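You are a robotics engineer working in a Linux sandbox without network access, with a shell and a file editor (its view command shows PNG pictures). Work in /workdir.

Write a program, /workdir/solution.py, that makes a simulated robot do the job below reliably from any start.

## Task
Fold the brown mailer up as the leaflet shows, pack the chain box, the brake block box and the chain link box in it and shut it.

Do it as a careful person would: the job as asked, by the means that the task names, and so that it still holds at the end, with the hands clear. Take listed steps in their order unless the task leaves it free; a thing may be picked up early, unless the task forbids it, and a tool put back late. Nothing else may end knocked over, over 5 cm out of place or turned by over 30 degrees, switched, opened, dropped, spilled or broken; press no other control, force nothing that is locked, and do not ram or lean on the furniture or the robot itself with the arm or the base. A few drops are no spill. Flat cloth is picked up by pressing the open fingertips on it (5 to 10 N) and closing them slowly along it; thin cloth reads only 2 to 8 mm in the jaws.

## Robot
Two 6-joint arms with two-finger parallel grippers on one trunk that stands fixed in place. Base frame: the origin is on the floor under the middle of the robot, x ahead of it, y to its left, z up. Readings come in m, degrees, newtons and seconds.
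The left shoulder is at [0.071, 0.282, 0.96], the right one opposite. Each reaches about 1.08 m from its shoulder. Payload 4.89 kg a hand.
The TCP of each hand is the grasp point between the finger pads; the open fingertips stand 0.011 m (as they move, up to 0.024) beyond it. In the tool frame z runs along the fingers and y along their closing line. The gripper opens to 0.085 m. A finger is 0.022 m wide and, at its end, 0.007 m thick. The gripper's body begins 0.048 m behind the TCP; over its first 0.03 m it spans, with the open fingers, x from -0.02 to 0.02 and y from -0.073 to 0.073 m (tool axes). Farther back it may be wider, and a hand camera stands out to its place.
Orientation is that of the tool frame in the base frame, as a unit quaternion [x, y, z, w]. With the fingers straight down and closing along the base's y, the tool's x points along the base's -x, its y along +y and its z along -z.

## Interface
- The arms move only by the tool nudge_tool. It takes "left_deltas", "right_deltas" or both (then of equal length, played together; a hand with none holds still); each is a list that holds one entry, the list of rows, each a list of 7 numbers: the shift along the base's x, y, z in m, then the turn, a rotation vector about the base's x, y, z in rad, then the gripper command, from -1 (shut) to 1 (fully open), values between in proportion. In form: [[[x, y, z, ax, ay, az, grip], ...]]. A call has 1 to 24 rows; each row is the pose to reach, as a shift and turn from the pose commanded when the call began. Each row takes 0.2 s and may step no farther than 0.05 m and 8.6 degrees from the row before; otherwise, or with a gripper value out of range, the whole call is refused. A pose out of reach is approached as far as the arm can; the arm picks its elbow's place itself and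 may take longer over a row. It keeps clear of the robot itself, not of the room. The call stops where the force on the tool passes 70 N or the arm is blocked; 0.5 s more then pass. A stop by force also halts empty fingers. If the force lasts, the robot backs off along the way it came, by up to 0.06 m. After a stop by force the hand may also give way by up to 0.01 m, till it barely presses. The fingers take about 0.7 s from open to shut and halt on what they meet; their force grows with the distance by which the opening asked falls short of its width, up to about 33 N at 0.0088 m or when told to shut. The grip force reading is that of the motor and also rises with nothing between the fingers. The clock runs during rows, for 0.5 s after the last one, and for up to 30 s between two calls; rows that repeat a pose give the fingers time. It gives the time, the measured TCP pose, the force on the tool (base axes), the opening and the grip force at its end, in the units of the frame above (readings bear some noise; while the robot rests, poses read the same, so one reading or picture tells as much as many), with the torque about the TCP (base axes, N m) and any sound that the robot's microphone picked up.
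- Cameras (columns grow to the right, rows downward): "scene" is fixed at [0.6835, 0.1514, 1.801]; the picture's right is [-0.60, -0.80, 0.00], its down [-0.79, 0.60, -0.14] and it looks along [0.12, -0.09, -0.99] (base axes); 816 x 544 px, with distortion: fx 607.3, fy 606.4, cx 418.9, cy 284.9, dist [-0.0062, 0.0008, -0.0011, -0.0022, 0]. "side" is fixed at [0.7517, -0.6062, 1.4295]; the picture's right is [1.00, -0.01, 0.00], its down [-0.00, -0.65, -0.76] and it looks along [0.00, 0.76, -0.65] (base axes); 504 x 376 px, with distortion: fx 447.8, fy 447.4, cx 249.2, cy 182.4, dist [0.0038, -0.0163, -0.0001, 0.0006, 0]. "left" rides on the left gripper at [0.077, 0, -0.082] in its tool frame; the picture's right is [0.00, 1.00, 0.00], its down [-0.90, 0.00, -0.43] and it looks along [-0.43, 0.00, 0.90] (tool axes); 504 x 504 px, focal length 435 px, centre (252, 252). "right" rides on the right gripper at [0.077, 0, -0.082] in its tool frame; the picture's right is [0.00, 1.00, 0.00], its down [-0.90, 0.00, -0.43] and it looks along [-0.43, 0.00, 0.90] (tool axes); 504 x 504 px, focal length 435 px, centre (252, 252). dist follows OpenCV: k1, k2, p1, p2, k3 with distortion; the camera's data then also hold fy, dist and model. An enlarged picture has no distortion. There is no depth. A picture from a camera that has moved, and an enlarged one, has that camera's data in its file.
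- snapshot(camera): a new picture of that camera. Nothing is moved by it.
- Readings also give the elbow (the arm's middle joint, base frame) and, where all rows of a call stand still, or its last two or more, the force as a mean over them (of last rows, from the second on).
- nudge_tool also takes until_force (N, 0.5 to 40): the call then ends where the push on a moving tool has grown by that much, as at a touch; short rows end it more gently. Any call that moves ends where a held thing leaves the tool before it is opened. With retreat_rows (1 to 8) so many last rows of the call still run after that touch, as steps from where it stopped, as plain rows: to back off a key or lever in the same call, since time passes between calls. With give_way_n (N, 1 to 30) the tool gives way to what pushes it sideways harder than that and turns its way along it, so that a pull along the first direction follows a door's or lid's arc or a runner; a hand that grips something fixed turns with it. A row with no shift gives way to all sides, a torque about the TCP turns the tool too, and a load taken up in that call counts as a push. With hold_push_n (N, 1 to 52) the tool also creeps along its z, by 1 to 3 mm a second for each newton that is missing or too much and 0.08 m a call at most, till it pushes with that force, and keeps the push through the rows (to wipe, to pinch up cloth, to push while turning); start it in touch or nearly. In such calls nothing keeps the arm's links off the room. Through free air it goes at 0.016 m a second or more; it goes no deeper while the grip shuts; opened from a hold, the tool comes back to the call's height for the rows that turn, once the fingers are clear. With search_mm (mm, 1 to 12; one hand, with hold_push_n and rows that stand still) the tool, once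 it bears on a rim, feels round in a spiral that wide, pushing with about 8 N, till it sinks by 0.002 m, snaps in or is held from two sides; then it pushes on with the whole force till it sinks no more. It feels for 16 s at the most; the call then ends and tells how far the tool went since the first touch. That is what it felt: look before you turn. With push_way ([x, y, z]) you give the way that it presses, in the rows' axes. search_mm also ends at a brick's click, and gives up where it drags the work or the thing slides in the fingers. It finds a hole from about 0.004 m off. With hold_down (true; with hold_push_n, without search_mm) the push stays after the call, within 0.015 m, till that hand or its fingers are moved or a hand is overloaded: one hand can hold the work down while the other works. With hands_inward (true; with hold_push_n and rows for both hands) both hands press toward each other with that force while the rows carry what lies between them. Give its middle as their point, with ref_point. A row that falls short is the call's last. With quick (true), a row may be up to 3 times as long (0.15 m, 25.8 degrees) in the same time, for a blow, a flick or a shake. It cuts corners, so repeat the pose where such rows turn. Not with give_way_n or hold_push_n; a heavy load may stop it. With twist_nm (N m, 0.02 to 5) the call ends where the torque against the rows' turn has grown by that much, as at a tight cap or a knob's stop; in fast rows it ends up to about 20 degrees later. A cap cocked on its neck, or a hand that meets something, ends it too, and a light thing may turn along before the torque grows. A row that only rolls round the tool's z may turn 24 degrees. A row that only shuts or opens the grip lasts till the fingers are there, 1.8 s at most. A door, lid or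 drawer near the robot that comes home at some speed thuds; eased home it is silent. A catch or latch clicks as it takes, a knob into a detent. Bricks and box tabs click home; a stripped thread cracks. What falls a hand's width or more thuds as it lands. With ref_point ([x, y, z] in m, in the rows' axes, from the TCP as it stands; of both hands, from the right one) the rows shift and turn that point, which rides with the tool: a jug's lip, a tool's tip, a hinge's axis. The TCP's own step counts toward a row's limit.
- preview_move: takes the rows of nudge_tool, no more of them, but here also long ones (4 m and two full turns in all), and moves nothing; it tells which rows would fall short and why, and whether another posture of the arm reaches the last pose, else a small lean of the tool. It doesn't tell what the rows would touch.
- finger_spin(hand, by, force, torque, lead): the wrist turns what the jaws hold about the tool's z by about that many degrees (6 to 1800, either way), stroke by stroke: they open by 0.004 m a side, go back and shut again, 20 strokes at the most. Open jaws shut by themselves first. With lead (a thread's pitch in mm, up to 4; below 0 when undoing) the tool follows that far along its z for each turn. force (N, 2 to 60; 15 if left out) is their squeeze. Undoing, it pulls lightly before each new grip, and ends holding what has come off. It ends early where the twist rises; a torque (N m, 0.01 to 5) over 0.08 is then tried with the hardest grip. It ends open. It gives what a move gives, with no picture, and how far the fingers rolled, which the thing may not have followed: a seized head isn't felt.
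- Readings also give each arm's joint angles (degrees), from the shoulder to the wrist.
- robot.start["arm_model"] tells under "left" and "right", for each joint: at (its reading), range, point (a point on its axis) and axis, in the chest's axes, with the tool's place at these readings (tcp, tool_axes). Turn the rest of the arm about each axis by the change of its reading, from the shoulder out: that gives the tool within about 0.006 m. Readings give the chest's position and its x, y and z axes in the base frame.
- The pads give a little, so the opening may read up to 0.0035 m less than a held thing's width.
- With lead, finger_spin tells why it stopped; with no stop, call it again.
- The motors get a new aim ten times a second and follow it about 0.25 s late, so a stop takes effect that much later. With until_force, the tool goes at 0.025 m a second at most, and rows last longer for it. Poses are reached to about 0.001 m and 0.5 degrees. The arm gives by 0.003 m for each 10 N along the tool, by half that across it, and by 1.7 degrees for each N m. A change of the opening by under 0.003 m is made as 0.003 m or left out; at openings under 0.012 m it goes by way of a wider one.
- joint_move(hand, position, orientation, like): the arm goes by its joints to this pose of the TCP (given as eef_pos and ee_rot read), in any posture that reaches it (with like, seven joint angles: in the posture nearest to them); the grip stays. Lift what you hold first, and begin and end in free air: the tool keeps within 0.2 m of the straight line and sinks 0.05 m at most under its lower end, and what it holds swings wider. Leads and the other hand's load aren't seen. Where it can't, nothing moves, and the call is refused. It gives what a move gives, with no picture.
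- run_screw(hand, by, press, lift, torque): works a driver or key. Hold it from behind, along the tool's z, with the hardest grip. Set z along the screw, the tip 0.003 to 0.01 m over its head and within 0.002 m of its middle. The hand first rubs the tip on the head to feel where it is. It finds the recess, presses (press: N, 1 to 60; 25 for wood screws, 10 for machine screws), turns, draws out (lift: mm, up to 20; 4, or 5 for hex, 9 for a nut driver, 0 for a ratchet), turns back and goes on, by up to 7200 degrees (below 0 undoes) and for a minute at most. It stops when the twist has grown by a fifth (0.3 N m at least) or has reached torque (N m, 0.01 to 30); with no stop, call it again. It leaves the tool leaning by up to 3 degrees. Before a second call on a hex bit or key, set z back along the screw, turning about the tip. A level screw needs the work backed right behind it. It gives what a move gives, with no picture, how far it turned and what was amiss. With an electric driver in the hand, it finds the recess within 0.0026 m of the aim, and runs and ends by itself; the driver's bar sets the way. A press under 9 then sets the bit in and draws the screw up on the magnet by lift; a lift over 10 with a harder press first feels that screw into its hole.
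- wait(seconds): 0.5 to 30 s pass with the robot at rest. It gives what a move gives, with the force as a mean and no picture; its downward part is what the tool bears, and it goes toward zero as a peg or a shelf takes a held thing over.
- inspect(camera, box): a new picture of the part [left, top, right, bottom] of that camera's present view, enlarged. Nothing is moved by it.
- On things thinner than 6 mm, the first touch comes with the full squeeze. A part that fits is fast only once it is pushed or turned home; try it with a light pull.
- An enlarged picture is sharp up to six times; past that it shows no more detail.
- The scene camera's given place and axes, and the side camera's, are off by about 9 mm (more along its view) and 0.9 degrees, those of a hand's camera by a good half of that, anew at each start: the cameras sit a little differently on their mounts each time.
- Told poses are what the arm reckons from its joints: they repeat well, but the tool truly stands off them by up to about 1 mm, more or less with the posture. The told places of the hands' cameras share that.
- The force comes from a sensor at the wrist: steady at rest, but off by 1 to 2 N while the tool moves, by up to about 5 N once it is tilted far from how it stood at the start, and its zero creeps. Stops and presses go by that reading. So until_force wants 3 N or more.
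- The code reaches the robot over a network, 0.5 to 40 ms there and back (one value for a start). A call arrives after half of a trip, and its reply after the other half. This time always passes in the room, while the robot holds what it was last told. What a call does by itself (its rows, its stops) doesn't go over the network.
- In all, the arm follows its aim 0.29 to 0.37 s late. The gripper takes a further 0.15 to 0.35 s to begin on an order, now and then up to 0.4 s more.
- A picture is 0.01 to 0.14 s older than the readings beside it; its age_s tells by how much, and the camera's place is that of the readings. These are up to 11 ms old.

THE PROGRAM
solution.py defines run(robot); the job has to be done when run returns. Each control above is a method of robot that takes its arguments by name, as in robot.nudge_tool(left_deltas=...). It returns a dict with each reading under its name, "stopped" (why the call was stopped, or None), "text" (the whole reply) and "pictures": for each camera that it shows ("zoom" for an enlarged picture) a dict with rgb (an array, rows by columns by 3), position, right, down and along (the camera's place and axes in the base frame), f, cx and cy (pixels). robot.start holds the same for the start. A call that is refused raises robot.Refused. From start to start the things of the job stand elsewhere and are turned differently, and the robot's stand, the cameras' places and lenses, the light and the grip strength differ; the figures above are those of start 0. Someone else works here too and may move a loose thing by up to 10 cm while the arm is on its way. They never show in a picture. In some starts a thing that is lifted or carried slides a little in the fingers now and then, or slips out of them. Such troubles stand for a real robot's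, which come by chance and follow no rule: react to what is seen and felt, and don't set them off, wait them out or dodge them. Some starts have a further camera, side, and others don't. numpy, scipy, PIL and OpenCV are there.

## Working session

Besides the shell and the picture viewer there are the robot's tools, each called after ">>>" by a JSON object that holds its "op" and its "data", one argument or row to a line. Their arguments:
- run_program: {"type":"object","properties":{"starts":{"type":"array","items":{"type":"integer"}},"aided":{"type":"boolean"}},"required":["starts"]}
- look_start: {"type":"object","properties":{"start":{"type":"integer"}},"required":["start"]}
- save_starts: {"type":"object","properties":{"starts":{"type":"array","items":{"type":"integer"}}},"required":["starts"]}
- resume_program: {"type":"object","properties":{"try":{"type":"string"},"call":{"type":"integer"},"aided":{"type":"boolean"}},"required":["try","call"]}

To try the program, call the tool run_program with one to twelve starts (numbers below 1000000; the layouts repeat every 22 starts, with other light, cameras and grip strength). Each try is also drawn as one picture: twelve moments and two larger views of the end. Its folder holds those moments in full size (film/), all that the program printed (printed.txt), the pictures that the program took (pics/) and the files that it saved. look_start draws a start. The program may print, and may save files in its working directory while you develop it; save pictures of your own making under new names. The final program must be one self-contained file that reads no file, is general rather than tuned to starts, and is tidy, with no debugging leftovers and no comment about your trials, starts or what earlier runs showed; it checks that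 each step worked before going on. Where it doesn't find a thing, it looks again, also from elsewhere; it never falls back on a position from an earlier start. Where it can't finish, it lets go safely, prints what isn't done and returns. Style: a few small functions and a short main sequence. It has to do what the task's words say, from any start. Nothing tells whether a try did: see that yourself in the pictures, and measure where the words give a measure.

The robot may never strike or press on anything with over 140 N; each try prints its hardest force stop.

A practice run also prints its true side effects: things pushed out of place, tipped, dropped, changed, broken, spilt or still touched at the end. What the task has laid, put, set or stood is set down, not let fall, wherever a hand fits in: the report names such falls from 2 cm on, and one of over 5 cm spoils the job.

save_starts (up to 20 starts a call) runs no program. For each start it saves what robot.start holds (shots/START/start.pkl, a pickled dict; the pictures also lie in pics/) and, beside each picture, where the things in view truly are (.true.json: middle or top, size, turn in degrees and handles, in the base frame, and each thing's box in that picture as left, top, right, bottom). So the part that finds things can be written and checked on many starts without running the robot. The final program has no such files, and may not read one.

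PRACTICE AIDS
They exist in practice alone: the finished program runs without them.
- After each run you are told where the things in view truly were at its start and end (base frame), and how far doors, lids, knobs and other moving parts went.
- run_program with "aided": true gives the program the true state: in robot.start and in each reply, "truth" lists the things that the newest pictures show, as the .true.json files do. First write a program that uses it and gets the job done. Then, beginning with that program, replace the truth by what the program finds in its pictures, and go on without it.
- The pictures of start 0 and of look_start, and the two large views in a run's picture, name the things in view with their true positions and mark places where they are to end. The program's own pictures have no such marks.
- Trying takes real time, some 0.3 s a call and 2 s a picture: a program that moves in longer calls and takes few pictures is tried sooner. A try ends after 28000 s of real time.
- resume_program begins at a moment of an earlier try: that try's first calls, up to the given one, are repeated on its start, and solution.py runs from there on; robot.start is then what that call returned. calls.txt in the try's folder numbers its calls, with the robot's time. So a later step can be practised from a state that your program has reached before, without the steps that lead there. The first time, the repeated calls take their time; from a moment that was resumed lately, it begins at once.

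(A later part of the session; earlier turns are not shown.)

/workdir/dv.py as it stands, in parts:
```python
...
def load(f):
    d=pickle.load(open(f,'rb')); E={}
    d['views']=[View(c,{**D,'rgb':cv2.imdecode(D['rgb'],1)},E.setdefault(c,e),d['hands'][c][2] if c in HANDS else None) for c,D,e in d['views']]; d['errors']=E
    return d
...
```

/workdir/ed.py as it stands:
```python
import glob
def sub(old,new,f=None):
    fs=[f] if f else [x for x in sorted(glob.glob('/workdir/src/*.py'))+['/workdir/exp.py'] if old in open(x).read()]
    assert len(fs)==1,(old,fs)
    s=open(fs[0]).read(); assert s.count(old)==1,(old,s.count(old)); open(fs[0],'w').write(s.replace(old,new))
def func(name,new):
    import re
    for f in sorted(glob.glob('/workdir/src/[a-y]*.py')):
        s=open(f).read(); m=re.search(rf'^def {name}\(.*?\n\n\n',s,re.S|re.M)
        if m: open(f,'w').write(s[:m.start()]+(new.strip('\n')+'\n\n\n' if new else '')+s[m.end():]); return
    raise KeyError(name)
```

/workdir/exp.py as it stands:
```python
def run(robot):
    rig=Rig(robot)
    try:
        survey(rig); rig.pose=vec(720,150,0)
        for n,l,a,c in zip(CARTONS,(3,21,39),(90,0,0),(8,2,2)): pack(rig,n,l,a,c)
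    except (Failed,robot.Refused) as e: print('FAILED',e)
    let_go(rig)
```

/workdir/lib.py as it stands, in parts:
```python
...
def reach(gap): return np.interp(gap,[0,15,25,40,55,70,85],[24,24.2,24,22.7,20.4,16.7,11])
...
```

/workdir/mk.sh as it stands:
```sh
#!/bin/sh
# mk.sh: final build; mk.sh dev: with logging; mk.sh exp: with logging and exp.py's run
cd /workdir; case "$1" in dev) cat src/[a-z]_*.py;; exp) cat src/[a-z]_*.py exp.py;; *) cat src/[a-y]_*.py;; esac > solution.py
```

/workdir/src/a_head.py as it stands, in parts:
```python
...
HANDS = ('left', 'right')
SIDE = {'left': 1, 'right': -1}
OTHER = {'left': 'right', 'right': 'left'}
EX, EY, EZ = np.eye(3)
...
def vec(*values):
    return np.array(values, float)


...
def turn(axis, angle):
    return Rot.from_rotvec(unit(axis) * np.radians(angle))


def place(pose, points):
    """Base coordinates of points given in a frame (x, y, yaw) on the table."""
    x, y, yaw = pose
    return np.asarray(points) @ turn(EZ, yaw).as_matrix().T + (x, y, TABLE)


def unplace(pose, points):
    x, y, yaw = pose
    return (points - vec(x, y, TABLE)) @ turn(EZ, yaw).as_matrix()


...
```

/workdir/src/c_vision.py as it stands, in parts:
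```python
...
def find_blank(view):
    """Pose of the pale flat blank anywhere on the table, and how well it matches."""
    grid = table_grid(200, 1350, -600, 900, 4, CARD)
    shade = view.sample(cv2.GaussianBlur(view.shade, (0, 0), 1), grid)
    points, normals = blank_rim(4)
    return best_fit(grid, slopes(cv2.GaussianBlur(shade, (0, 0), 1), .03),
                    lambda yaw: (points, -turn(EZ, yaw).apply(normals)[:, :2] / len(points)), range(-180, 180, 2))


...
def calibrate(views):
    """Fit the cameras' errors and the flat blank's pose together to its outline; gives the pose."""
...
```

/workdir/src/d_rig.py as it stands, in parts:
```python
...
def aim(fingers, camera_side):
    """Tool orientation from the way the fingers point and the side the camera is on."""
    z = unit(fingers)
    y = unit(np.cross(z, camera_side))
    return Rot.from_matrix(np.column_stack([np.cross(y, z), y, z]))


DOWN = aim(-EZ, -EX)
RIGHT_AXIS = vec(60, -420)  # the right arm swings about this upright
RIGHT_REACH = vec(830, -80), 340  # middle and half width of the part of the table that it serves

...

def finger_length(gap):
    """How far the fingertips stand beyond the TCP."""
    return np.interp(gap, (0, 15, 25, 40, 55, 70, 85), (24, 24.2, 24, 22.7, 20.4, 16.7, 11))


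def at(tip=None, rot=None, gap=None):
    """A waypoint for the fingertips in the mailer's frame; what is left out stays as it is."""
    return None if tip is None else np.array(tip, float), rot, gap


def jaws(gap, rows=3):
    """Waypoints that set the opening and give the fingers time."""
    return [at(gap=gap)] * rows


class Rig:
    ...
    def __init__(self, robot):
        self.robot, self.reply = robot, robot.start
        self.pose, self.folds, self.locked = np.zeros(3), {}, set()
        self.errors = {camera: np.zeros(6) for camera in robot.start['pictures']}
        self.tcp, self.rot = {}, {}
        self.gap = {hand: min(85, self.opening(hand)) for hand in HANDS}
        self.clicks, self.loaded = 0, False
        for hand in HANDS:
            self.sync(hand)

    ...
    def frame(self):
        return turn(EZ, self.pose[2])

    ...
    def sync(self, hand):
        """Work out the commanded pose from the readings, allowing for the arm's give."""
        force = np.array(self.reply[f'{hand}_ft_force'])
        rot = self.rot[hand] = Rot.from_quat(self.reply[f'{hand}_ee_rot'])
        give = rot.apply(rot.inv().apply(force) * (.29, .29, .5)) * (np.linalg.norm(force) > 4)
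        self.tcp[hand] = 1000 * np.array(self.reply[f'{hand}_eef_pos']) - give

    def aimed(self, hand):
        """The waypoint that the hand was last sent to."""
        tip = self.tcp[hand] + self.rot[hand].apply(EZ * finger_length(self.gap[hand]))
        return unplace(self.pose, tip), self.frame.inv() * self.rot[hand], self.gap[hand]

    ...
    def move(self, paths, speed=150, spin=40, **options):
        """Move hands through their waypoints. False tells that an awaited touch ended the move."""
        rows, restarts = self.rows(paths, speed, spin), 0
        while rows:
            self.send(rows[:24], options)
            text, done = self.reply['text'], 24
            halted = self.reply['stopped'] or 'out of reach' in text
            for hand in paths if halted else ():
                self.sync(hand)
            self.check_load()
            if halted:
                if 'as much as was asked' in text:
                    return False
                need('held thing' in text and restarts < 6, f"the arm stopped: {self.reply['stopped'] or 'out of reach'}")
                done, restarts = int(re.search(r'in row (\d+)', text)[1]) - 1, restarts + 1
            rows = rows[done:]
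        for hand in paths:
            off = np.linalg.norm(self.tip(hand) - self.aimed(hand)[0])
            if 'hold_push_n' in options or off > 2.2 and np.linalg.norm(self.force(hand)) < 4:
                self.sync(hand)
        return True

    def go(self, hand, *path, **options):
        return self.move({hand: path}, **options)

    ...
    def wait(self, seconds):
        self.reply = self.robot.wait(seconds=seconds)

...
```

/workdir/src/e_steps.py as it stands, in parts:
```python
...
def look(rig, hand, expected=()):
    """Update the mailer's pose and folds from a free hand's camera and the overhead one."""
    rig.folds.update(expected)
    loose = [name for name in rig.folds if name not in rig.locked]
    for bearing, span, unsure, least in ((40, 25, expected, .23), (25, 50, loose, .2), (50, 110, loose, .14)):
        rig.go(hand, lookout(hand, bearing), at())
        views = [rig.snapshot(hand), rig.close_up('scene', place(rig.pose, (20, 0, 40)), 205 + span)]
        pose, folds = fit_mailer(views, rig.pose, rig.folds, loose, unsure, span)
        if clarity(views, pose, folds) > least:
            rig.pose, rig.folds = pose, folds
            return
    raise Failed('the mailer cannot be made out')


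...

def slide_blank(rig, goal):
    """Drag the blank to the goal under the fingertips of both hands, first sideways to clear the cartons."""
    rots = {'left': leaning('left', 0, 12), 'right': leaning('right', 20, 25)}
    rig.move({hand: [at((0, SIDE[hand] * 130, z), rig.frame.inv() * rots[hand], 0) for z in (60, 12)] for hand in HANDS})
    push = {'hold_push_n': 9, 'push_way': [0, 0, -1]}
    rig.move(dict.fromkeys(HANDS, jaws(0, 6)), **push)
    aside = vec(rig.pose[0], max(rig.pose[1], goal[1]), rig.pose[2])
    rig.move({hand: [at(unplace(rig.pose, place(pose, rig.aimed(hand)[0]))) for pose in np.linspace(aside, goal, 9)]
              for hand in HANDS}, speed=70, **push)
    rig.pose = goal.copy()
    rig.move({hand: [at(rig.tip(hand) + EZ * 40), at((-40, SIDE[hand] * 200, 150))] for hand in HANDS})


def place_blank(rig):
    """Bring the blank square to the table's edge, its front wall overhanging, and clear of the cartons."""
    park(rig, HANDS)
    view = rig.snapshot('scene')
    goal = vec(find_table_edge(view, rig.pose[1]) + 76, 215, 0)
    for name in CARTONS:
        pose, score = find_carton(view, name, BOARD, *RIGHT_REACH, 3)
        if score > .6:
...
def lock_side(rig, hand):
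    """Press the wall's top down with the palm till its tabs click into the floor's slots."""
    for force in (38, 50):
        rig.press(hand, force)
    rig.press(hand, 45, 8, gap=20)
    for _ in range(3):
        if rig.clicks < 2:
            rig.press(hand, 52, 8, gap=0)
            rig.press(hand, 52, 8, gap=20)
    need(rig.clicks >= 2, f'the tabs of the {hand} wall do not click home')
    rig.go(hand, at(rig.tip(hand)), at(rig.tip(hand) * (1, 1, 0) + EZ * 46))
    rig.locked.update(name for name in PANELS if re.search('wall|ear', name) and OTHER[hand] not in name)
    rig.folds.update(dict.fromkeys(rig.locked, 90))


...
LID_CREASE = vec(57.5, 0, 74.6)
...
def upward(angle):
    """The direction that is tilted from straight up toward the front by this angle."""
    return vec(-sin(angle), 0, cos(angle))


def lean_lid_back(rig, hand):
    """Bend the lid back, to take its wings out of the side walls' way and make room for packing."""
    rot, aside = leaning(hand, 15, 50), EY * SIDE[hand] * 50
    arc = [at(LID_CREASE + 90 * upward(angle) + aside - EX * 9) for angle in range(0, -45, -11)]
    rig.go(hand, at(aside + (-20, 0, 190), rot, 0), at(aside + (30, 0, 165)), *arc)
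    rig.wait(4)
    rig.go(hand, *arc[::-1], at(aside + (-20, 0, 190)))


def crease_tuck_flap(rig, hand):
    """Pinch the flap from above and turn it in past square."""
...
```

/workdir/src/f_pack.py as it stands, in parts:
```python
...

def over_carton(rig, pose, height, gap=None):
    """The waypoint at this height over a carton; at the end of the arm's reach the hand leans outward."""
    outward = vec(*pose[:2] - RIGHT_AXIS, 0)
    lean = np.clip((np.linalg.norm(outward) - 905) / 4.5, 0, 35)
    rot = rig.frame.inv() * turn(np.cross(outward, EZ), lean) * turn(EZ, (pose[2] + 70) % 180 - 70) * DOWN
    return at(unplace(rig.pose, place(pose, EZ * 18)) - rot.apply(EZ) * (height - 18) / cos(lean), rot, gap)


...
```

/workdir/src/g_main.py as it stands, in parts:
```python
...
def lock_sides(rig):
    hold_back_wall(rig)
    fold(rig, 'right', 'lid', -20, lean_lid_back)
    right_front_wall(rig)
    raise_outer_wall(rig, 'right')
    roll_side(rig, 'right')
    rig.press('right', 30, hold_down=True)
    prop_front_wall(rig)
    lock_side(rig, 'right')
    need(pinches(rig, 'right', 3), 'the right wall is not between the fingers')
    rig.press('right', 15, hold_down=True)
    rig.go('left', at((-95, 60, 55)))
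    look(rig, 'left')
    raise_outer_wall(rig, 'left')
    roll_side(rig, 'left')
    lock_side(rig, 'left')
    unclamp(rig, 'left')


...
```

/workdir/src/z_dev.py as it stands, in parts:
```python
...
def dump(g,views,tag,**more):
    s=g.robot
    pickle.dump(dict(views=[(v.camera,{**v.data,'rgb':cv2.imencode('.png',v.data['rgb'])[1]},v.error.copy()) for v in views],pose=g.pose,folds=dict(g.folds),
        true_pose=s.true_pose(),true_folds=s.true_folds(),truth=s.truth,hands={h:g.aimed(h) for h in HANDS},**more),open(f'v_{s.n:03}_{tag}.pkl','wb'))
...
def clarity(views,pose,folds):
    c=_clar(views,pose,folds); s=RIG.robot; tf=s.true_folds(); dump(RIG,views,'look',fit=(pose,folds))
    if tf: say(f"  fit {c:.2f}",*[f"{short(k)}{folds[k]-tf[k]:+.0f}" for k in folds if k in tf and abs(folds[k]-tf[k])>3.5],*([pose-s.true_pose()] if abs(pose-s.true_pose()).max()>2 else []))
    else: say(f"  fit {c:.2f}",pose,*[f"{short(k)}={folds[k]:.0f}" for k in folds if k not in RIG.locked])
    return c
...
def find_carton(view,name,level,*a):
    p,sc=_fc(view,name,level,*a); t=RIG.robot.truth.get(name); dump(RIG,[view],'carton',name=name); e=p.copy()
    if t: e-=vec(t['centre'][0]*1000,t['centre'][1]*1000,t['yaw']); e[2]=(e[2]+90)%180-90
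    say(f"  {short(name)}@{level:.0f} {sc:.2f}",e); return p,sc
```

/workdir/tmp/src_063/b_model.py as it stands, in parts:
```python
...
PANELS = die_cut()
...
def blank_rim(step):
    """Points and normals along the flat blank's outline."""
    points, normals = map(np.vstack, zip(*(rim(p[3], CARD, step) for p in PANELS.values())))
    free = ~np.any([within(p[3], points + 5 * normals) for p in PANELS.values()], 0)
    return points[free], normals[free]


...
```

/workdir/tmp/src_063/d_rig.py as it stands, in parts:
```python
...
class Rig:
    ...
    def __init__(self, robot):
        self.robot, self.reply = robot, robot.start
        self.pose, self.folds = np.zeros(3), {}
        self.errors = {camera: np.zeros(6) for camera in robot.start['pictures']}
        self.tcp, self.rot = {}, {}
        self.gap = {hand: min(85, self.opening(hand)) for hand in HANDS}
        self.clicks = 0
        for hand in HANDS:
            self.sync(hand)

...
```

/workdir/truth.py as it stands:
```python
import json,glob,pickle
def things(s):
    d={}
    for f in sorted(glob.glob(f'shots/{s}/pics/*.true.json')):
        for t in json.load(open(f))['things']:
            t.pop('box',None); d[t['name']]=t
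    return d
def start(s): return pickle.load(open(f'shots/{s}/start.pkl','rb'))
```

```bash
cd /workdir; ./G 066_start8 21 30; ./G 066_start8 110 196 | cut -c1-230 | tail -42; echo; ./G 066_start20 21 30;  ./G 066_start20 110 170 | cut -c1-230| tail -30; echo; ./G 066_start13 21 27; ./G 066_start13 118 268 | grep -v '@27\|close_in\|park\|roll_side\|raise_outer'
```

```text
21 slide_blank:3 L(12,163,87) R(-82,-118,87)
22 slide_blank:3 L(0,130,11) R(0,-130,12) F(0,-1,2)
23 slide_blank:5 L(0,130,6) F(-1,2,8) R(1,-130,8) F(-1,-1,8) M=1,0,0
24 slide_blank:7 L(52,133,6) F(-2,3,9) R(-177,7,8) F(2,-4,7) M=-43,30,-37
25 slide_blank:10 L(-42,200,151) R(-40,-200,150) M=44,-2,24
  fit -0.14 [-60.1 -17.3 -26.6]
136 crease_inner_wall:7 R(0,-255,0) F(0,-7,2)
137 crease_inner_wall:16 R(0,-200,69) F(-1,-3,5) riw=68 rwt=10
138 crease_inner_wall:17 R(-1,-136,23) riw=149 rwt=9
139 crease_inner_wall:18 wait  riw=150
140 crease_inner_wall:19 R(-1,-234,135) riw=89
  fit 0.41 lbe+6
144 fold_ears:6 L(-2,7,90) M=-3,-1,0
  fit 0.45
148 hold_back_wall:7 L(44,89,23) F(3,1,0) o12.0 M=-1,0,0t1
149 pinches:2 L(44,89,23) F(2,1,0) o2.9 M=0,0,0t1 lbe=90
150 hold_back_wall:10 L(32,90,11) F(-3,-3,5) o2.9 M=2,-1,1 bw=91 lbe=88
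151 hold_back_wall:11 L(33,90,10) F(-7,0,27) o2.9 bw=92 lbe=89
  fit 0.43 lbe-4 liw+4 rbe+4
155 lean_lid_back:4 R(110,-50,140) F(1,2,2) M=40,-15,22t1 l=-7 lbe=66 low=1 lw=4
156 lean_lid_back:5 wait 
157 lean_lid_back:6 R(-21,-50,191) F(2,2,2) l=-6 lw=2
  fit 0.06 lbe+19 liw+8 rbe+4 riw+8 [-67.5 -11.7 -24. ]
  fit 0.15 bw+16 lfe-52 lbe-8 rfe-128 riw-95 l-9 [-67.  -19.7 -25. ]
  fit 0.46 lbe-23
167 lean_lid_back:4 R(111,-49,140) F(0,0,3) M=35,-15,21t2 l=-12 lbe=46 lfe=89 low=2 lw=3
168 lean_lid_back:5 wait 
169 lean_lid_back:6 R(-20,-49,191) F(1,0,2) l=-10 lw=-2
  fit 0.09 fw-6 lfe+7 lbe-4 liw-4 l+24 [-13.8  -7.  -13.9]
173 look:5 R(-109,-85,324) M=34,-15,21t2 l=-9
  fit 0.18 lbe-13 liw-33 l+24 [ 0.8 -2.4 -5.9]
176 look:5 R(-74,-130,324) lw=-3
  fit 0.37 bw+7 lbe+25 rfe+5 l-10
179 right_front_wall:2 R(-70,-65,56) F(-2,-1,1) M=-2,-1,-1t2 fw=92
180 right_front_wall:3 R(-110,-64,56) fw=83
181 raise_outer_wall:9 R(-16,-180,48) o40.4 riw=88 rwt=1
182 pinches:2 R(-15,-181,47) o3.6 M=-2,-1,0t2 riw=79 row=-1 rwt=0
183 raise_outer_wall:11 R(-15,-130,107) F(-2,-1,1) o4.0 M=-2,0,-1t2 lw=-4 riw=60 row=49
184 raise_outer_wall:12 wait 
185 raise_outer_wall:14 R(-16,-156,87) o3.2 lw=-6 riw=67 row=30
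186 raise_outer_wall:15 R(-15,-148,136) o30.0 riw=72
187 look:5 R(-91,-114,325) l=-8
  fit 0.17 bw+7 fw-8 lbe+22 rfe+9 rbe+8 l-10
  fit 0.36 bw+7 lbe+26 rfe+5 rbe+6 riw-6 l+22
193 roll_side:9 R(-40,-175,187) o45.6 M=-1,0,0t2 >> right hand out of reach, approached as far as the arm can: row 7 (row 7: joint 3 at its end (1 is at the shoulder); short by 0.019 m and 2.0 degrees
194 let_go:10 R(-45,-180,206) o60.5 >> right hand out of reach, approached as far as the arm can: row 5 (row 5: joint 3 at its end (1 is at the shoulder); short by 0.016 m and 0.0 degrees)
195 let_go:10 L(16,126,172) o17.2 M=-5,4,1 l=0 lbe=70 lfe=90 low=0 lw=0
196 park:2 L(15,453,299) bw=57 fw=82 row=23

21 slide_blank:3 L(0,130,13) R(-1,-129,12) F(-2,3,0)
22 slide_blank:5 L(0,130,4) F(-2,-1,10) R(0,-130,8) F(-3,2,9)
23 slide_blank:7 L(-85,156,4) F(3,2,10) R(1,-88,8) F(-5,2,8) M=-26,38,11
24 slide_blank:10 L(-42,200,150) R(-41,-200,148) F(-1,4,0) M=16,0,-9
  fit 0.64
28 slide_blank:3 L(-1,130,12) R(-1,-130,10) F(-2,3,1) M=0,1,-1
29 slide_blank:5 L(-1,130,4) F(-3,0,9) R(-1,-130,8) F(-2,3,9)
30 slide_blank:7 L(-34,128,4) F(3,1,7) R(1,-129,8) F(-4,4,9) M=-10,1,4
  fit 0.37 lbe+7
127 fold_ears:6 L(0,5,88) M=0,-1,0
  fit 0.43 lbe+15
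131 hold_back_wall:7 L(43,90,25) o11.6 M=1,-1,0
132 pinches:2 L(43,91,24) o2.8 M=1,1,0 lbe=90
133 hold_back_wall:10 L(32,91,9) o2.8 M=3,0,1 bw=91
134 hold_back_wall:11 L(33,91,8) F(-8,0,24) o2.8 M=4,1,1 bw=92
135 look:5 R(-92,-115,324) F(0,2,0)
  fit 0.40 lbe+13 liw+4
138 lean_lid_back:4 R(111,-50,140) F(-4,4,1) M=41,-17,22 l=-8 lbe=68
139 lean_lid_back:5 wait  l=-7
140 lean_lid_back:6 R(-21,-50,191) F(-3,5,0) M=41,-17,22t1 l=-4 low=1
141 look:5 R(-92,-115,324) F(-1,2,0)
  fit 0.08 lbe+39 liw+5 rbe-4 l+36 [-59.2  -3.7 -18.6]
  fit 0.12 fw-10 lbe+5 liw+5 rfe-13 l+18 [-0.3  4.3 -8.5]
147 look:5 R(-75,-130,324) F(-1,3,0)
  fit 0.44 bw+4 lbe+25 liw+5 l-4 [-0.5  2.6  1. ]
150 lean_lid_back:4 R(110,-50,140) F(-2,5,2) M=38,-17,21t1 l=-10 lbe=46 lw=4
151 lean_lid_back:5 wait 
152 lean_lid_back:6 R(-21,-50,190) F(0,6,1) l=-8 lw=0
153 look:5 R(-92,-114,324) F(1,3,1)
  fit 0.11 bw+4 fw-5 lfe+10 lbe+47 liw+9 l+18 [-12.1  -3.  -12.2]
156 look:5 R(-109,-85,324) F(0,3,0)
  fit 0.15 bw+6 fw+6 lbe+40 liw-26 riw+6 l+18 [-0.9 -1.  -6.5]
159 look:5 R(-75,-130,324) M=38,-18,21t1
  fit 0.41 bw+7 lbe+26 l-9 [-0.3  2.3  0.9]
162 right_front_wall:2 R(-115,-115,127) M=-1,-2,-1t2 low=2 >> right hand out of reach, approached as far as the arm can: row 8 (row 8: joint 3 at its end (1 is at the shoulder); short by 0.019 m and 3
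163 let_go:10 R(-118,-120,143) o14.8 >> right hand out of reach, approached as far as the arm can: row 5 (row 5: joint 3 at its end (1 is at the shoulder); short by 0.017 m and 0.0 degrees)
164 let_go:10 L(14,127,169) o18.0 M=-4,2,-1 l=0 lbe=70 liw=87 low=0 lw=5
165 park:2 L(-82,442,300) bw=57 rwt=1

21 slide_blank:3 L(-13,131,69) R(-8,-157,69)
22 slide_blank:3 L(0,131,12) R(0,-130,12)
23 slide_blank:5 L(0,130,5) F(-2,-1,10) R(0,-130,7) F(0,-1,9)
24 slide_blank:7 L(-97,98,5) F(4,0,9) R(-56,-158,8) F(3,0,7) M=-66,-24,6
25 slide_blank:10 L(-42,200,150) R(-41,-201,147) M=13,4,-3
  fit 0.44 lfe+8 lbe+10
121 fold_ears:6 L(-2,5,90) M=-2,-2,0
  fit 0.43 lfe+10
125 hold_back_wall:7 L(43,90,24) o12.0 M=0,-1,0
126 pinches:2 L(43,90,24) o2.9 M=0,0,0
127 hold_back_wall:10 L(32,90,10) F(1,0,3) o2.9 M=3,-1,2 bw=91 lbe=88
128 hold_back_wall:11 L(32,90,9) F(-7,-2,24) o2.9 bw=92
  fit 0.42 lfe+7 lbe+9 liw+4 rfe-4
132 lean_lid_back:4 R(109,-50,140) F(0,0,4) M=40,-14,22t1 l=-7 lbe=66 lfe=93 liw=88 low=1
133 lean_lid_back:5 wait 
134 lean_lid_back:6 R(-21,-50,190) F(1,0,2) l=-6 lw=3 rfe=90
  fit 0.06 lfe+11 lbe+28 liw+4 riw-4 l+37 [-58.4  -6.4 -21. ]
  fit 0.12 fw-12 lfe+9 lbe+29 liw-115 rfe-10 rbe+4 l+16 [-4.2  0.3 -8. ]
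141 look:5 R(-75,-130,324) l=-5
  fit 0.43 bw+8 lbe+13 rbe-4 l-10
144 right_front_wall:2 R(-72,-64,55) F(-5,-1,-1) M=0,0,0t1 fw=89
145 right_front_wall:3 R(-111,-64,56) fw=83
147 pinches:2 R(-15,-181,46) o3.6 riw=80 row=-1 rwt=0
152 look:5 R(-90,-114,323) l=-4
  fit 0.32 bw+6 lbe+10 riw-5 l-8
165 lock_sides:6 R(1,-91,12) F(-12,-6,29) o9.6 riw=121 rwt=59
166 prop_front_wall:3 L(-71,61,54) F(-5,2,1) o14.0 M=5,0,-2 bw=91 lbe=72 riw=119 rwt=61
167 lock_side:3 R(5,-90,12) F(-7,-4,38) o9.1 M=6,1,-2 riw=118 rwt=62
168 lock_side:3 R(5,-89,11) F(-4,-3,49) o9.1 fw=84 riw=114 rwt=66
169 lock_side:4 R(4,-88,7) F(0,1,44) o20.0 bw=90 fw=88 low=0 riw=86 rwt=95 >> heard: click, click
170 lock_side:10 R(-1,-90,39) o20.3 M=3,-1,-2 l=-1 rwt=94
171 pinches:2 R(-1,-90,39) o9.6 M=3,0,-2 fw=89 riw=87
172 lock_sides:10 R(0,-89,39) F(-3,-1,12) o9.6 M=3,0,-1
173 lock_sides:11 L(-98,62,54) o14.0 M=3,1,-1
  fit 0.31
178 pinches:2 L(-15,181,46) o3.6 M=-1,-1,0 liw=80 lwt=0
183 look:5 L(-91,113,323) lbe=84
  fit 0.29 lfe+4 lbe-17 liw-5 [-0.2  2.1  0.3]
196 lock_side:3 L(-1,90,12) F(-10,6,37) o9.1 M=-1,-1,-1 liw=120 lwt=60
197 lock_side:3 L(0,90,10) F(-12,7,49) o9.6 liw=111 lwt=69
198 lock_side:4 L(-1,88,8) F(-9,0,46) o20.3 liw=86 lwt=94 >> heard: click, click
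199 lock_side:10 L(-6,89,48) o20.3 M=-2,0,0 lwt=93
200 unclamp:2 L(-51,139,123) o24.4 bw=89
201 draw_box_near:4 R(-2,-91,33) F(2,1,15) o9.6
202 draw_box_near:5 R(-53,-224,33) F(2,5,15) o9.6 M=-53,-133,0t1
203 draw_box_near:7 R(-3,-89,33) F(1,3,13) o9.6 M=-3,2,0
204 look:5 L(-90,114,324) M=-4,1,0
  fit 0.37 liw+4
207 clamp:3 L(-25,89,51) o29.6 M=0,-1,0
208 pinches:2 L(-25,89,51) o9.6 M=-1,-1,0 liw=87
209 clamp:5 L(-25,89,50) F(0,1,11) o9.6
210 unclamp:2 R(-48,-142,102) o24.4 M=0,-1,0 rwt=92
211 look:5 R(-90,-115,324) M=1,-2,1
  fit 0.39
  cb@9 1.32 [-1.5  3.5  1. ]
  cb@9 1.43 [-1.5 -2.9  0. ]
  cb@9 1.33 [-1.9 -5.3  0. ]
221 pick_carton:8 R(-97,-191,8) o72.0 >> touch11
222 pick_carton:11 R(-97,-191,17) o51.5 cb=(-94,-186,18) M=0,-1,0
223 pick_carton:13 R(-97,-191,111) F(-1,1,-4) o51.5 cb=(-94,-186,112)
224 pack:7 R(-4,-11,111) F(-1,0,-3) o51.5 cb=(-4,-6,111) M=1,0,0 l=-2
225 set_down:3 R(-1,-10,28) F(-2,0,-4) o51.5 cb=(0,-5,29) bw=87 >> touch22
226 set_down:6 R(0,-11,28) F(1,1,2) o57.2 cb=(0,-5,12) fw=87
227 set_down:7 R(-5,-11,109) o57.7 cb=(-1,-6,12) bw=89 fw=89
  cb@3 1.43 [ 0.1 -1.9 -1. ]
229 leave_mailer:3 R(-24,-170,109) o57.7 M=0,-1,0
  bbb@9 1.12 [-2.5  3.5 -2. ]
  bbb@9 1.34 [-1.1 -2.7  2.5]
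  bbb@9 1.23 [-1.4 -5.3  0. ]
237 pick_carton:8 R(-24,-242,8) o68.4 M=-1,-1,0 >> touch11
238 pick_carton:11 R(-24,-242,10) o48.1 bbb=(-20,-237,18)
239 pick_carton:13 R(-26,-242,111) o48.1 bbb=(-21,-237,119)t1
240 pack:7 R(-5,-10,110) o48.1 bbb=(1,-10,118)t1
241 set_down:3 R(-1,-10,22) o48.1 bbb=(6,-9,30)t1
242 set_down:6 R(-2,-9,22) o54.3 cb=(-2,-6,12) bbb=(4,-10,30)
243 set_down:7 R(-5,-10,110) o54.3
  bbb@21 1.22 [-3.5 -0.5  1.5]
245 leave_mailer:3 R(-25,-170,110) o54.3
  clb@9 1.10 [-3.  4. -1.]
  clb@9 1.28 [-0.8 -3.5  0.5]
  clb@9 1.14 [-1.9 -7.4  0.5]
253 pick_carton:8 R(35,-303,9) o62.9 >> touch11
254 pick_carton:11 R(35,-303,11) o41.6 clb=(40,-295,18)
255 pick_carton:13 R(37,-301,111) o41.6 clb=(41,-295,117) fw=88
256 pack:7 R(-4,-10,110) o41.6 clb=(4,-10,117)t1
257 set_down:3 R(0,-10,41) o41.6 clb=(9,-9,48) >> touch17
258 set_down:6 R(1,-9,41) o48.1
259 set_down:7 R(-4,-11,110) o48.1
  clb@39 1.07 [-3.6 -1.  -1. ]
261 leave_mailer:3 R(-24,-170,110) o48.1
  fit 0.40
265 crease_wing:7 R(71,-190,123) F(-3,1,-3) M=0,0,0 >> right hand out of reach, approached as far as the arm can: row 13 (row 13: joint 3 at its end (1 is at the shoulder); short by 0.029 m and 0.0 de
266 let_go:10 R(70,-203,130) F(-3,2,-3) o14.8 >> right hand out of reach, approached as far as the arm can: row 5 (row 5: joint 3 at its end (1 is at the shoulder); short by 0.017 m and 0.0 degrees)
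267 let_go:10 L(-69,91,208) o24.4 cb=(-3,-5,12) bbb=(3,-9,30) clb=(8,-8,47) M=-2,1,1 l=-1 lwt=92
```

```bash
cd /workdir; python3 - <<'E'
from dv import *
seen={}
for d in sorted(glob.glob('runs/06*')):
    E={}
    for f in sorted(glob.glob(d+'/v_*')):
        if 'cal' in f: continue
        for c,D,e in pickle.load(open(f,'rb'))['views']: E[c]=e
        if len(E)>=3 and 'right' in E: break
    seen.setdefault(d.split('_')[1],{}).update(E)
for k,E in seen.items(): print(k,*[f'{c[0]}{E[c]}' for c in ('left','right','scene') if c in E])
from truth import *
for s in range(22):
    m=things(s)['brown mailer']; p=vec(m['centre'][0]*1000,m['centre'][1]*1000,m['yaw']+90)
    print(s,p.astype(int),round(np.linalg.norm(place(p,(-70,-150,0))[:2]-RIGHT_AXIS)),round(np.linalg.norm(place(p,(70,150,0))[:2]-(60,420))),end=' | ')
E
```

```text
start1 l[-0.3 -4.8 13.  -0.8  0.4  0.4] r[ 0.4 -1.2  9.4 -0.5  0.2 -0.4] s[ 3.9 12.  -1.1  1.1  0.3  0.1]
start17
start19 r[-0.2 -4.  -3.  -0.8  0.8 -0.9] s[-7.4  0.3 37.8 -0.1 -0.5 -0.8]
start24
start38
start8 l[ 2.6 -0.2 11.3 -0.1  0.2  0.2] r[ 4.9  0.1  2.   0.3 -0.3  0.2] s[-6.7  5.7 25.5  0.7  0.6  0.9]
start5 l[10.7 -0.3  5.3 -0.4 -0.7  0.1] r[ 0.6  1.7 -2.9 -0.7  0.7  0.3] s[ 6.2  6.  23.3 -0.2 -0.7 -0. ]
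start13 l[ 4.  -7.1 -6.  -0.5  0.1 -0. ] r[ 2.9 -5.3  1.4  0.2  0.2  0.3] s[-6.5 11.2 12.9  0.1 -0.4 -0.3]
start16 l[-0.3 -1.4 -4.7  0.6 -0.3  0.3] r[-0.3 -3.9  1.  -0.  -0.4 -0.1] s[ 6.9  1.3 21.6  0.1 -0.2 -0.1]
start20 l[-3.6 -5.3  1.4 -0.6  0.5 -0.2] r[-0.3 -4.4 -1.1  0.1  0.4 -0.5] s[-7.9  3.8 11.7  1.7  0.6  0.2]
0 [781 225  16] 846 748 | 1 [771 308 -12] 854 811 | 2 [763 290  17] 872 727 | 3 [758 265 -16] 813 807 | 4 [709 219  -4] 753 731 | 5 [755 317   6] 865 751 | 6 [755 229  15] 825 724 | 7 [770 287  12] 866 748 | 8 [770 237  62] 965 613 | 9 [757 157   3] 763 767 | 10 [775 222  17] 841 739 | 11 [723 216  23] 808 670 | 12 [752 211   0] 786 764 | 13 [760 342  -9] 871 795 | 14 [769 220   1] 807 778 | 15 [757 110   9] 750 758 | 16 [792 215  11] 839 773 | 17 [748 270  -7] 814 776 | 18 [738 224 -10] 774 775 | 19 [722 280  15] 830 691 | 20 [756 227 -20] 785 817 | 21 [733 255  11] 816 713 | 
```

```bash
cd /workdir; ls runs/*/v_*cal* | tr '\n' ' '; cat > t5.py <<'E'
from dv import *
import dv
_rim=blank_rim; _fb=find_blank
for s in sys.argv[1:]:
    f=sorted(glob.glob(f'runs/*_start{s}/v_*cal*'))[-1]; d=load(f); memo={}
    for e in d['errors'].values(): e[:]=0
    for v in d['views']: dv.blank_rim=_rim; memo[v]=_fb(v)
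    dv.find_blank=memo.get
    for g in (0,1,2):
        for e in d['errors'].values(): e[:]=0
        dv.blank_rim=lambda st:(lambda p,n:(p+g*n,n))(*_rim(st))
        p=calibrate(d['views']); out=[]
        for c in sorted(glob.glob(f'runs/064_start{s}/v_*carton*'))[:7]:
            k=load(c); v=k['views'][0]; t=k['truth'][k['name']]
            if v.camera!='right' or t['centre'][2]<.756 or t['centre'][2]>.76: continue
            v.error=d['errors']['right']; T=vec(*t['centre'])*1000
            q,sc=find_carton(v,k['name'],9,T,15,1); R=turn(EZ,k['pose'][2])*k['hands']['right'][1]
            out.append(f"{k['hands']['right'][0][2]:.0f}:{R.inv().apply(vec(*(q-T)[:2],0))[:2]}")
        print(s,g,p-d['true_pose'],d['errors']['right'][:3],d['errors']['scene'][2].round(),*out[:4])
E
export OMP_NUM_THREADS=1; (python3 t5.py 1 8 > tmp/a.txt &  python3 t5.py 5 19 > tmp/b.txt; wait); echo; cat tmp/a.txt tmp/b.txt
```

```text
runs/060_start17/v_016_cal.pkl runs/060_start38/v_016_cal.pkl runs/061_start1/v_018_cal.pkl runs/061_start5/v_018_cal.pkl runs/062_start1/v_018_cal.pkl runs/062_start5/v_018_cal.pkl runs/063_start1/v_018_cal.pkl runs/063_start5/v_018_cal.pkl 
1 0 [-1.2  0.2  0. ] [ 0.3 -0.3  9.8] -1.0 109:[1.4 0.6] 43:[4.4 0.9] 109:[2.5 0.4] 43:[5.5 0.5]
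1 1 [-1.1  0.3 -0.2] [ 1.1 -0.9  6.8] -6.0 109:[2.4 0.8] 43:[2.4 0.7] 109:[3.5 0.4] 43:[3.5 0.5]
1 2 [-1.1  0.  -0.3] [ 1.6 -0.7  3.9] -13.0 109:[2.4 0.8] 43:[1.4 0.6] 109:[2.5 0.4] 43:[3.5 1.5]
5 0 [-0.4 -0.3  0.4] [ 0.3  1.7 -2.8] 23.0 109:[ 1.5 -0.6] 43:[ 3.5 -0.7] 109:[2.5 0.1] 43:[5.5 0. ]
5 1 [-0.3 -0.1  0.5] [-0.6  2.2 -5.1] 18.0 109:[ 1.5 -0.6] 43:[ 2.4 -1.6] 109:[2.5 0.1] 43:[ 2.4 -0.7]
5 2 [-0.4 -0.   0.8] [-3.1  3.7 -7.2] 11.0 109:[ 0.3 -2.5] 43:[ 1.4 -2.6] 109:[ 0.3 -1.6] 43:[ 1.4 -1.6]Traceback (most recent call last):
  File "/workdir/t5.py", line 5, in <module>
    f=sorted(glob.glob(f'runs/*_start{s}/v_*cal*'))[-1]; d=load(f); memo={}
      ~~~~~~~~~~~~~~~~~~~~~~~~~~~~~~~~~~~~~~~~~~~~~^^^^
IndexError: list index out of range
Traceback (most recent call last):
  File "/workdir/t5.py", line 5, in <module>
    f=sorted(glob.glob(f'runs/*_start{s}/v_*cal*'))[-1]; d=load(f); memo={}
      ~~~~~~~~~~~~~~~~~~~~~~~~~~~~~~~~~~~~~~~~~~~~~^^^^
IndexError: list index out of range
```

```bash
cd /workdir; python3 - <<'E'
from ed import *
sub('''    points, normals = blank_rim(4)
    found = [(view''','''    points, normals = blank_rim(4)
    points = points + 1.2 * normals  # blur makes a pale thing look larger
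    found = [(view''')
func('slide_blank','''
def slide_blank(rig, goal):
    """Hold the blank between fingertips in two opposite notches and slide it, first sideways to clear the cartons."""
    def notches(poses, play, height):
        def notch(hand, pose):
            tip = place(pose, (SIDE[hand] * (68.5 + play), SIDE[hand] * (148 + play), height[hand]))
            return at(unplace(rig.pose, tip), rig.frame.inv() * outreach(hand, tip) * turn(EZ, pose[2]) * DOWN, 0)
        return {hand: [notch(hand, pose) for pose in poses] for hand in HANDS}

    for z in (70, 6):
        rig.move(notches([rig.pose], 12, dict.fromkeys(HANDS, z)))
    push = {'hold_push_n': 4, 'push_way': [0, 0, -1]}
    rig.move(dict.fromkeys(HANDS, jaws(0, 5)), **push)
    on_table = {hand: rig.aimed(hand)[0][2] for hand in HANDS}
    aside = vec(rig.pose[0], max(rig.pose[1], goal[1]), rig.pose[2])
    rig.move(notches([rig.pose, *np.linspace(aside, goal, 9)], 1, on_table), speed=50, spin=15, **push)
    rig.pose = goal.copy()
    rig.move({hand: [at((s * 76, s * 156, 6)), at((s * 76, s * 170, 80)), at((-40, s * 220, 150))]
              for hand, s in SIDE.items()})
''')
sub('''def finger_length(gap):''','''def outreach(hand, point):
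    """The outward lean that a hand needs where the point lies at the end of its arm's reach."""
    outward = vec(*point[:2] - ARM_AXIS[hand], 0)
    return turn(np.cross(outward, EZ), np.clip((np.linalg.norm(outward) - 905) / 4.5, 0, 35))


def finger_length(gap):''')
sub('''RIGHT_AXIS = vec(60, -420)  # the right arm swings about this upright''','''ARM_AXIS = {hand: vec(60, s * 420) for hand, s in SIDE.items()}  # the uprights about which the arms swing''')
sub('''half width of the part of the table that it serves''','''half width of the part of the table that the right arm serves''')
func('over_carton','''
def over_carton(rig, pose, height, gap=None):
    """The waypoint at this height on the way down to a carton."""
    rot = rig.frame.inv() * outreach('right', pose) * turn(EZ, (pose[2] + 70) % 180 - 70) * DOWN
    fingers = rot.apply(EZ)
    return at(unplace(rig.pose, place(pose, EZ * 18)) + fingers * (height - 18) / fingers[2], rot, gap)
''')
s=open('src/f_pack.py').read().replace('RIGHT_AXIS',"ARM_AXIS['right']"); open('src/f_pack.py','w').write(s)
func('lean_lid_back','''
def lean_lid_back(rig, hand):
    """Bend the lid back, so that its wings clear the side walls; the push is nearly in line with the holding hand."""
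    s = SIDE[hand]
    arc = [at(LID_CREASE + 145 * upward(angle) - (8, s * 30, 0)) for angle in (10, 0, -10, -20, -30, -38)]
    beside = at((0, s * 60, 240), aim((.55, -s * .65, -.55), -EX), 0)
    rig.go(hand, beside, *arc, speed=80)
    rig.wait(4)
    rig.go(hand, *arc[::-1], beside)
''')
sub("'lid', -20, lean_lid_back","'lid', -16, lean_lid_back")
sub('''    loose = [name for name in rig.folds if name not in rig.locked]
''','''    loose = [name for name in rig.folds if name in expected or name in rig.loose]
''')
sub('''        self.pose, self.folds, self.locked = np.zeros(3), {}, set()
''','''        self.pose, self.folds = np.zeros(3), {}
        self.loose = {'front wall', 'back wall', 'lid', 'tuck flap'}
''')
sub('''    rig.locked.update(name for name in PANELS if re.search('wall|ear', name) and OTHER[hand] not in name)
    rig.folds.update(dict.fromkeys(rig.locked, 90))
''','''    rig.folds.update({name: 90 for name in PANELS if re.search('wall|ear', name) and OTHER[hand] not in name})
    rig.loose -= {'front wall', 'back wall'}
''')
sub("for k in folds if k not in RIG.locked","for k in folds if folds[k]!=RIG.folds[k]")
sub('''        rows, restarts = self.rows(paths, speed, spin), 0
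''','''        for hand in self.bearing & set(paths):
            self.sync(hand)
        self.bearing = self.bearing | set(paths) if 'hold_down' in options else self.bearing - set(paths)
        rows, restarts = self.rows(paths, speed, spin), 0
''')
sub('''        self.clicks, self.loaded = 0, False
''','''        self.clicks, self.loaded, self.bearing = 0, False, set()
''')
E
cat >> src/z_dev.py <<'E'
_cal=calibrate
def calibrate(views):
    dump(RIG,views,'cal'); return _cal(views)
E
sh mk.sh dev
```

```text
(no output)
```

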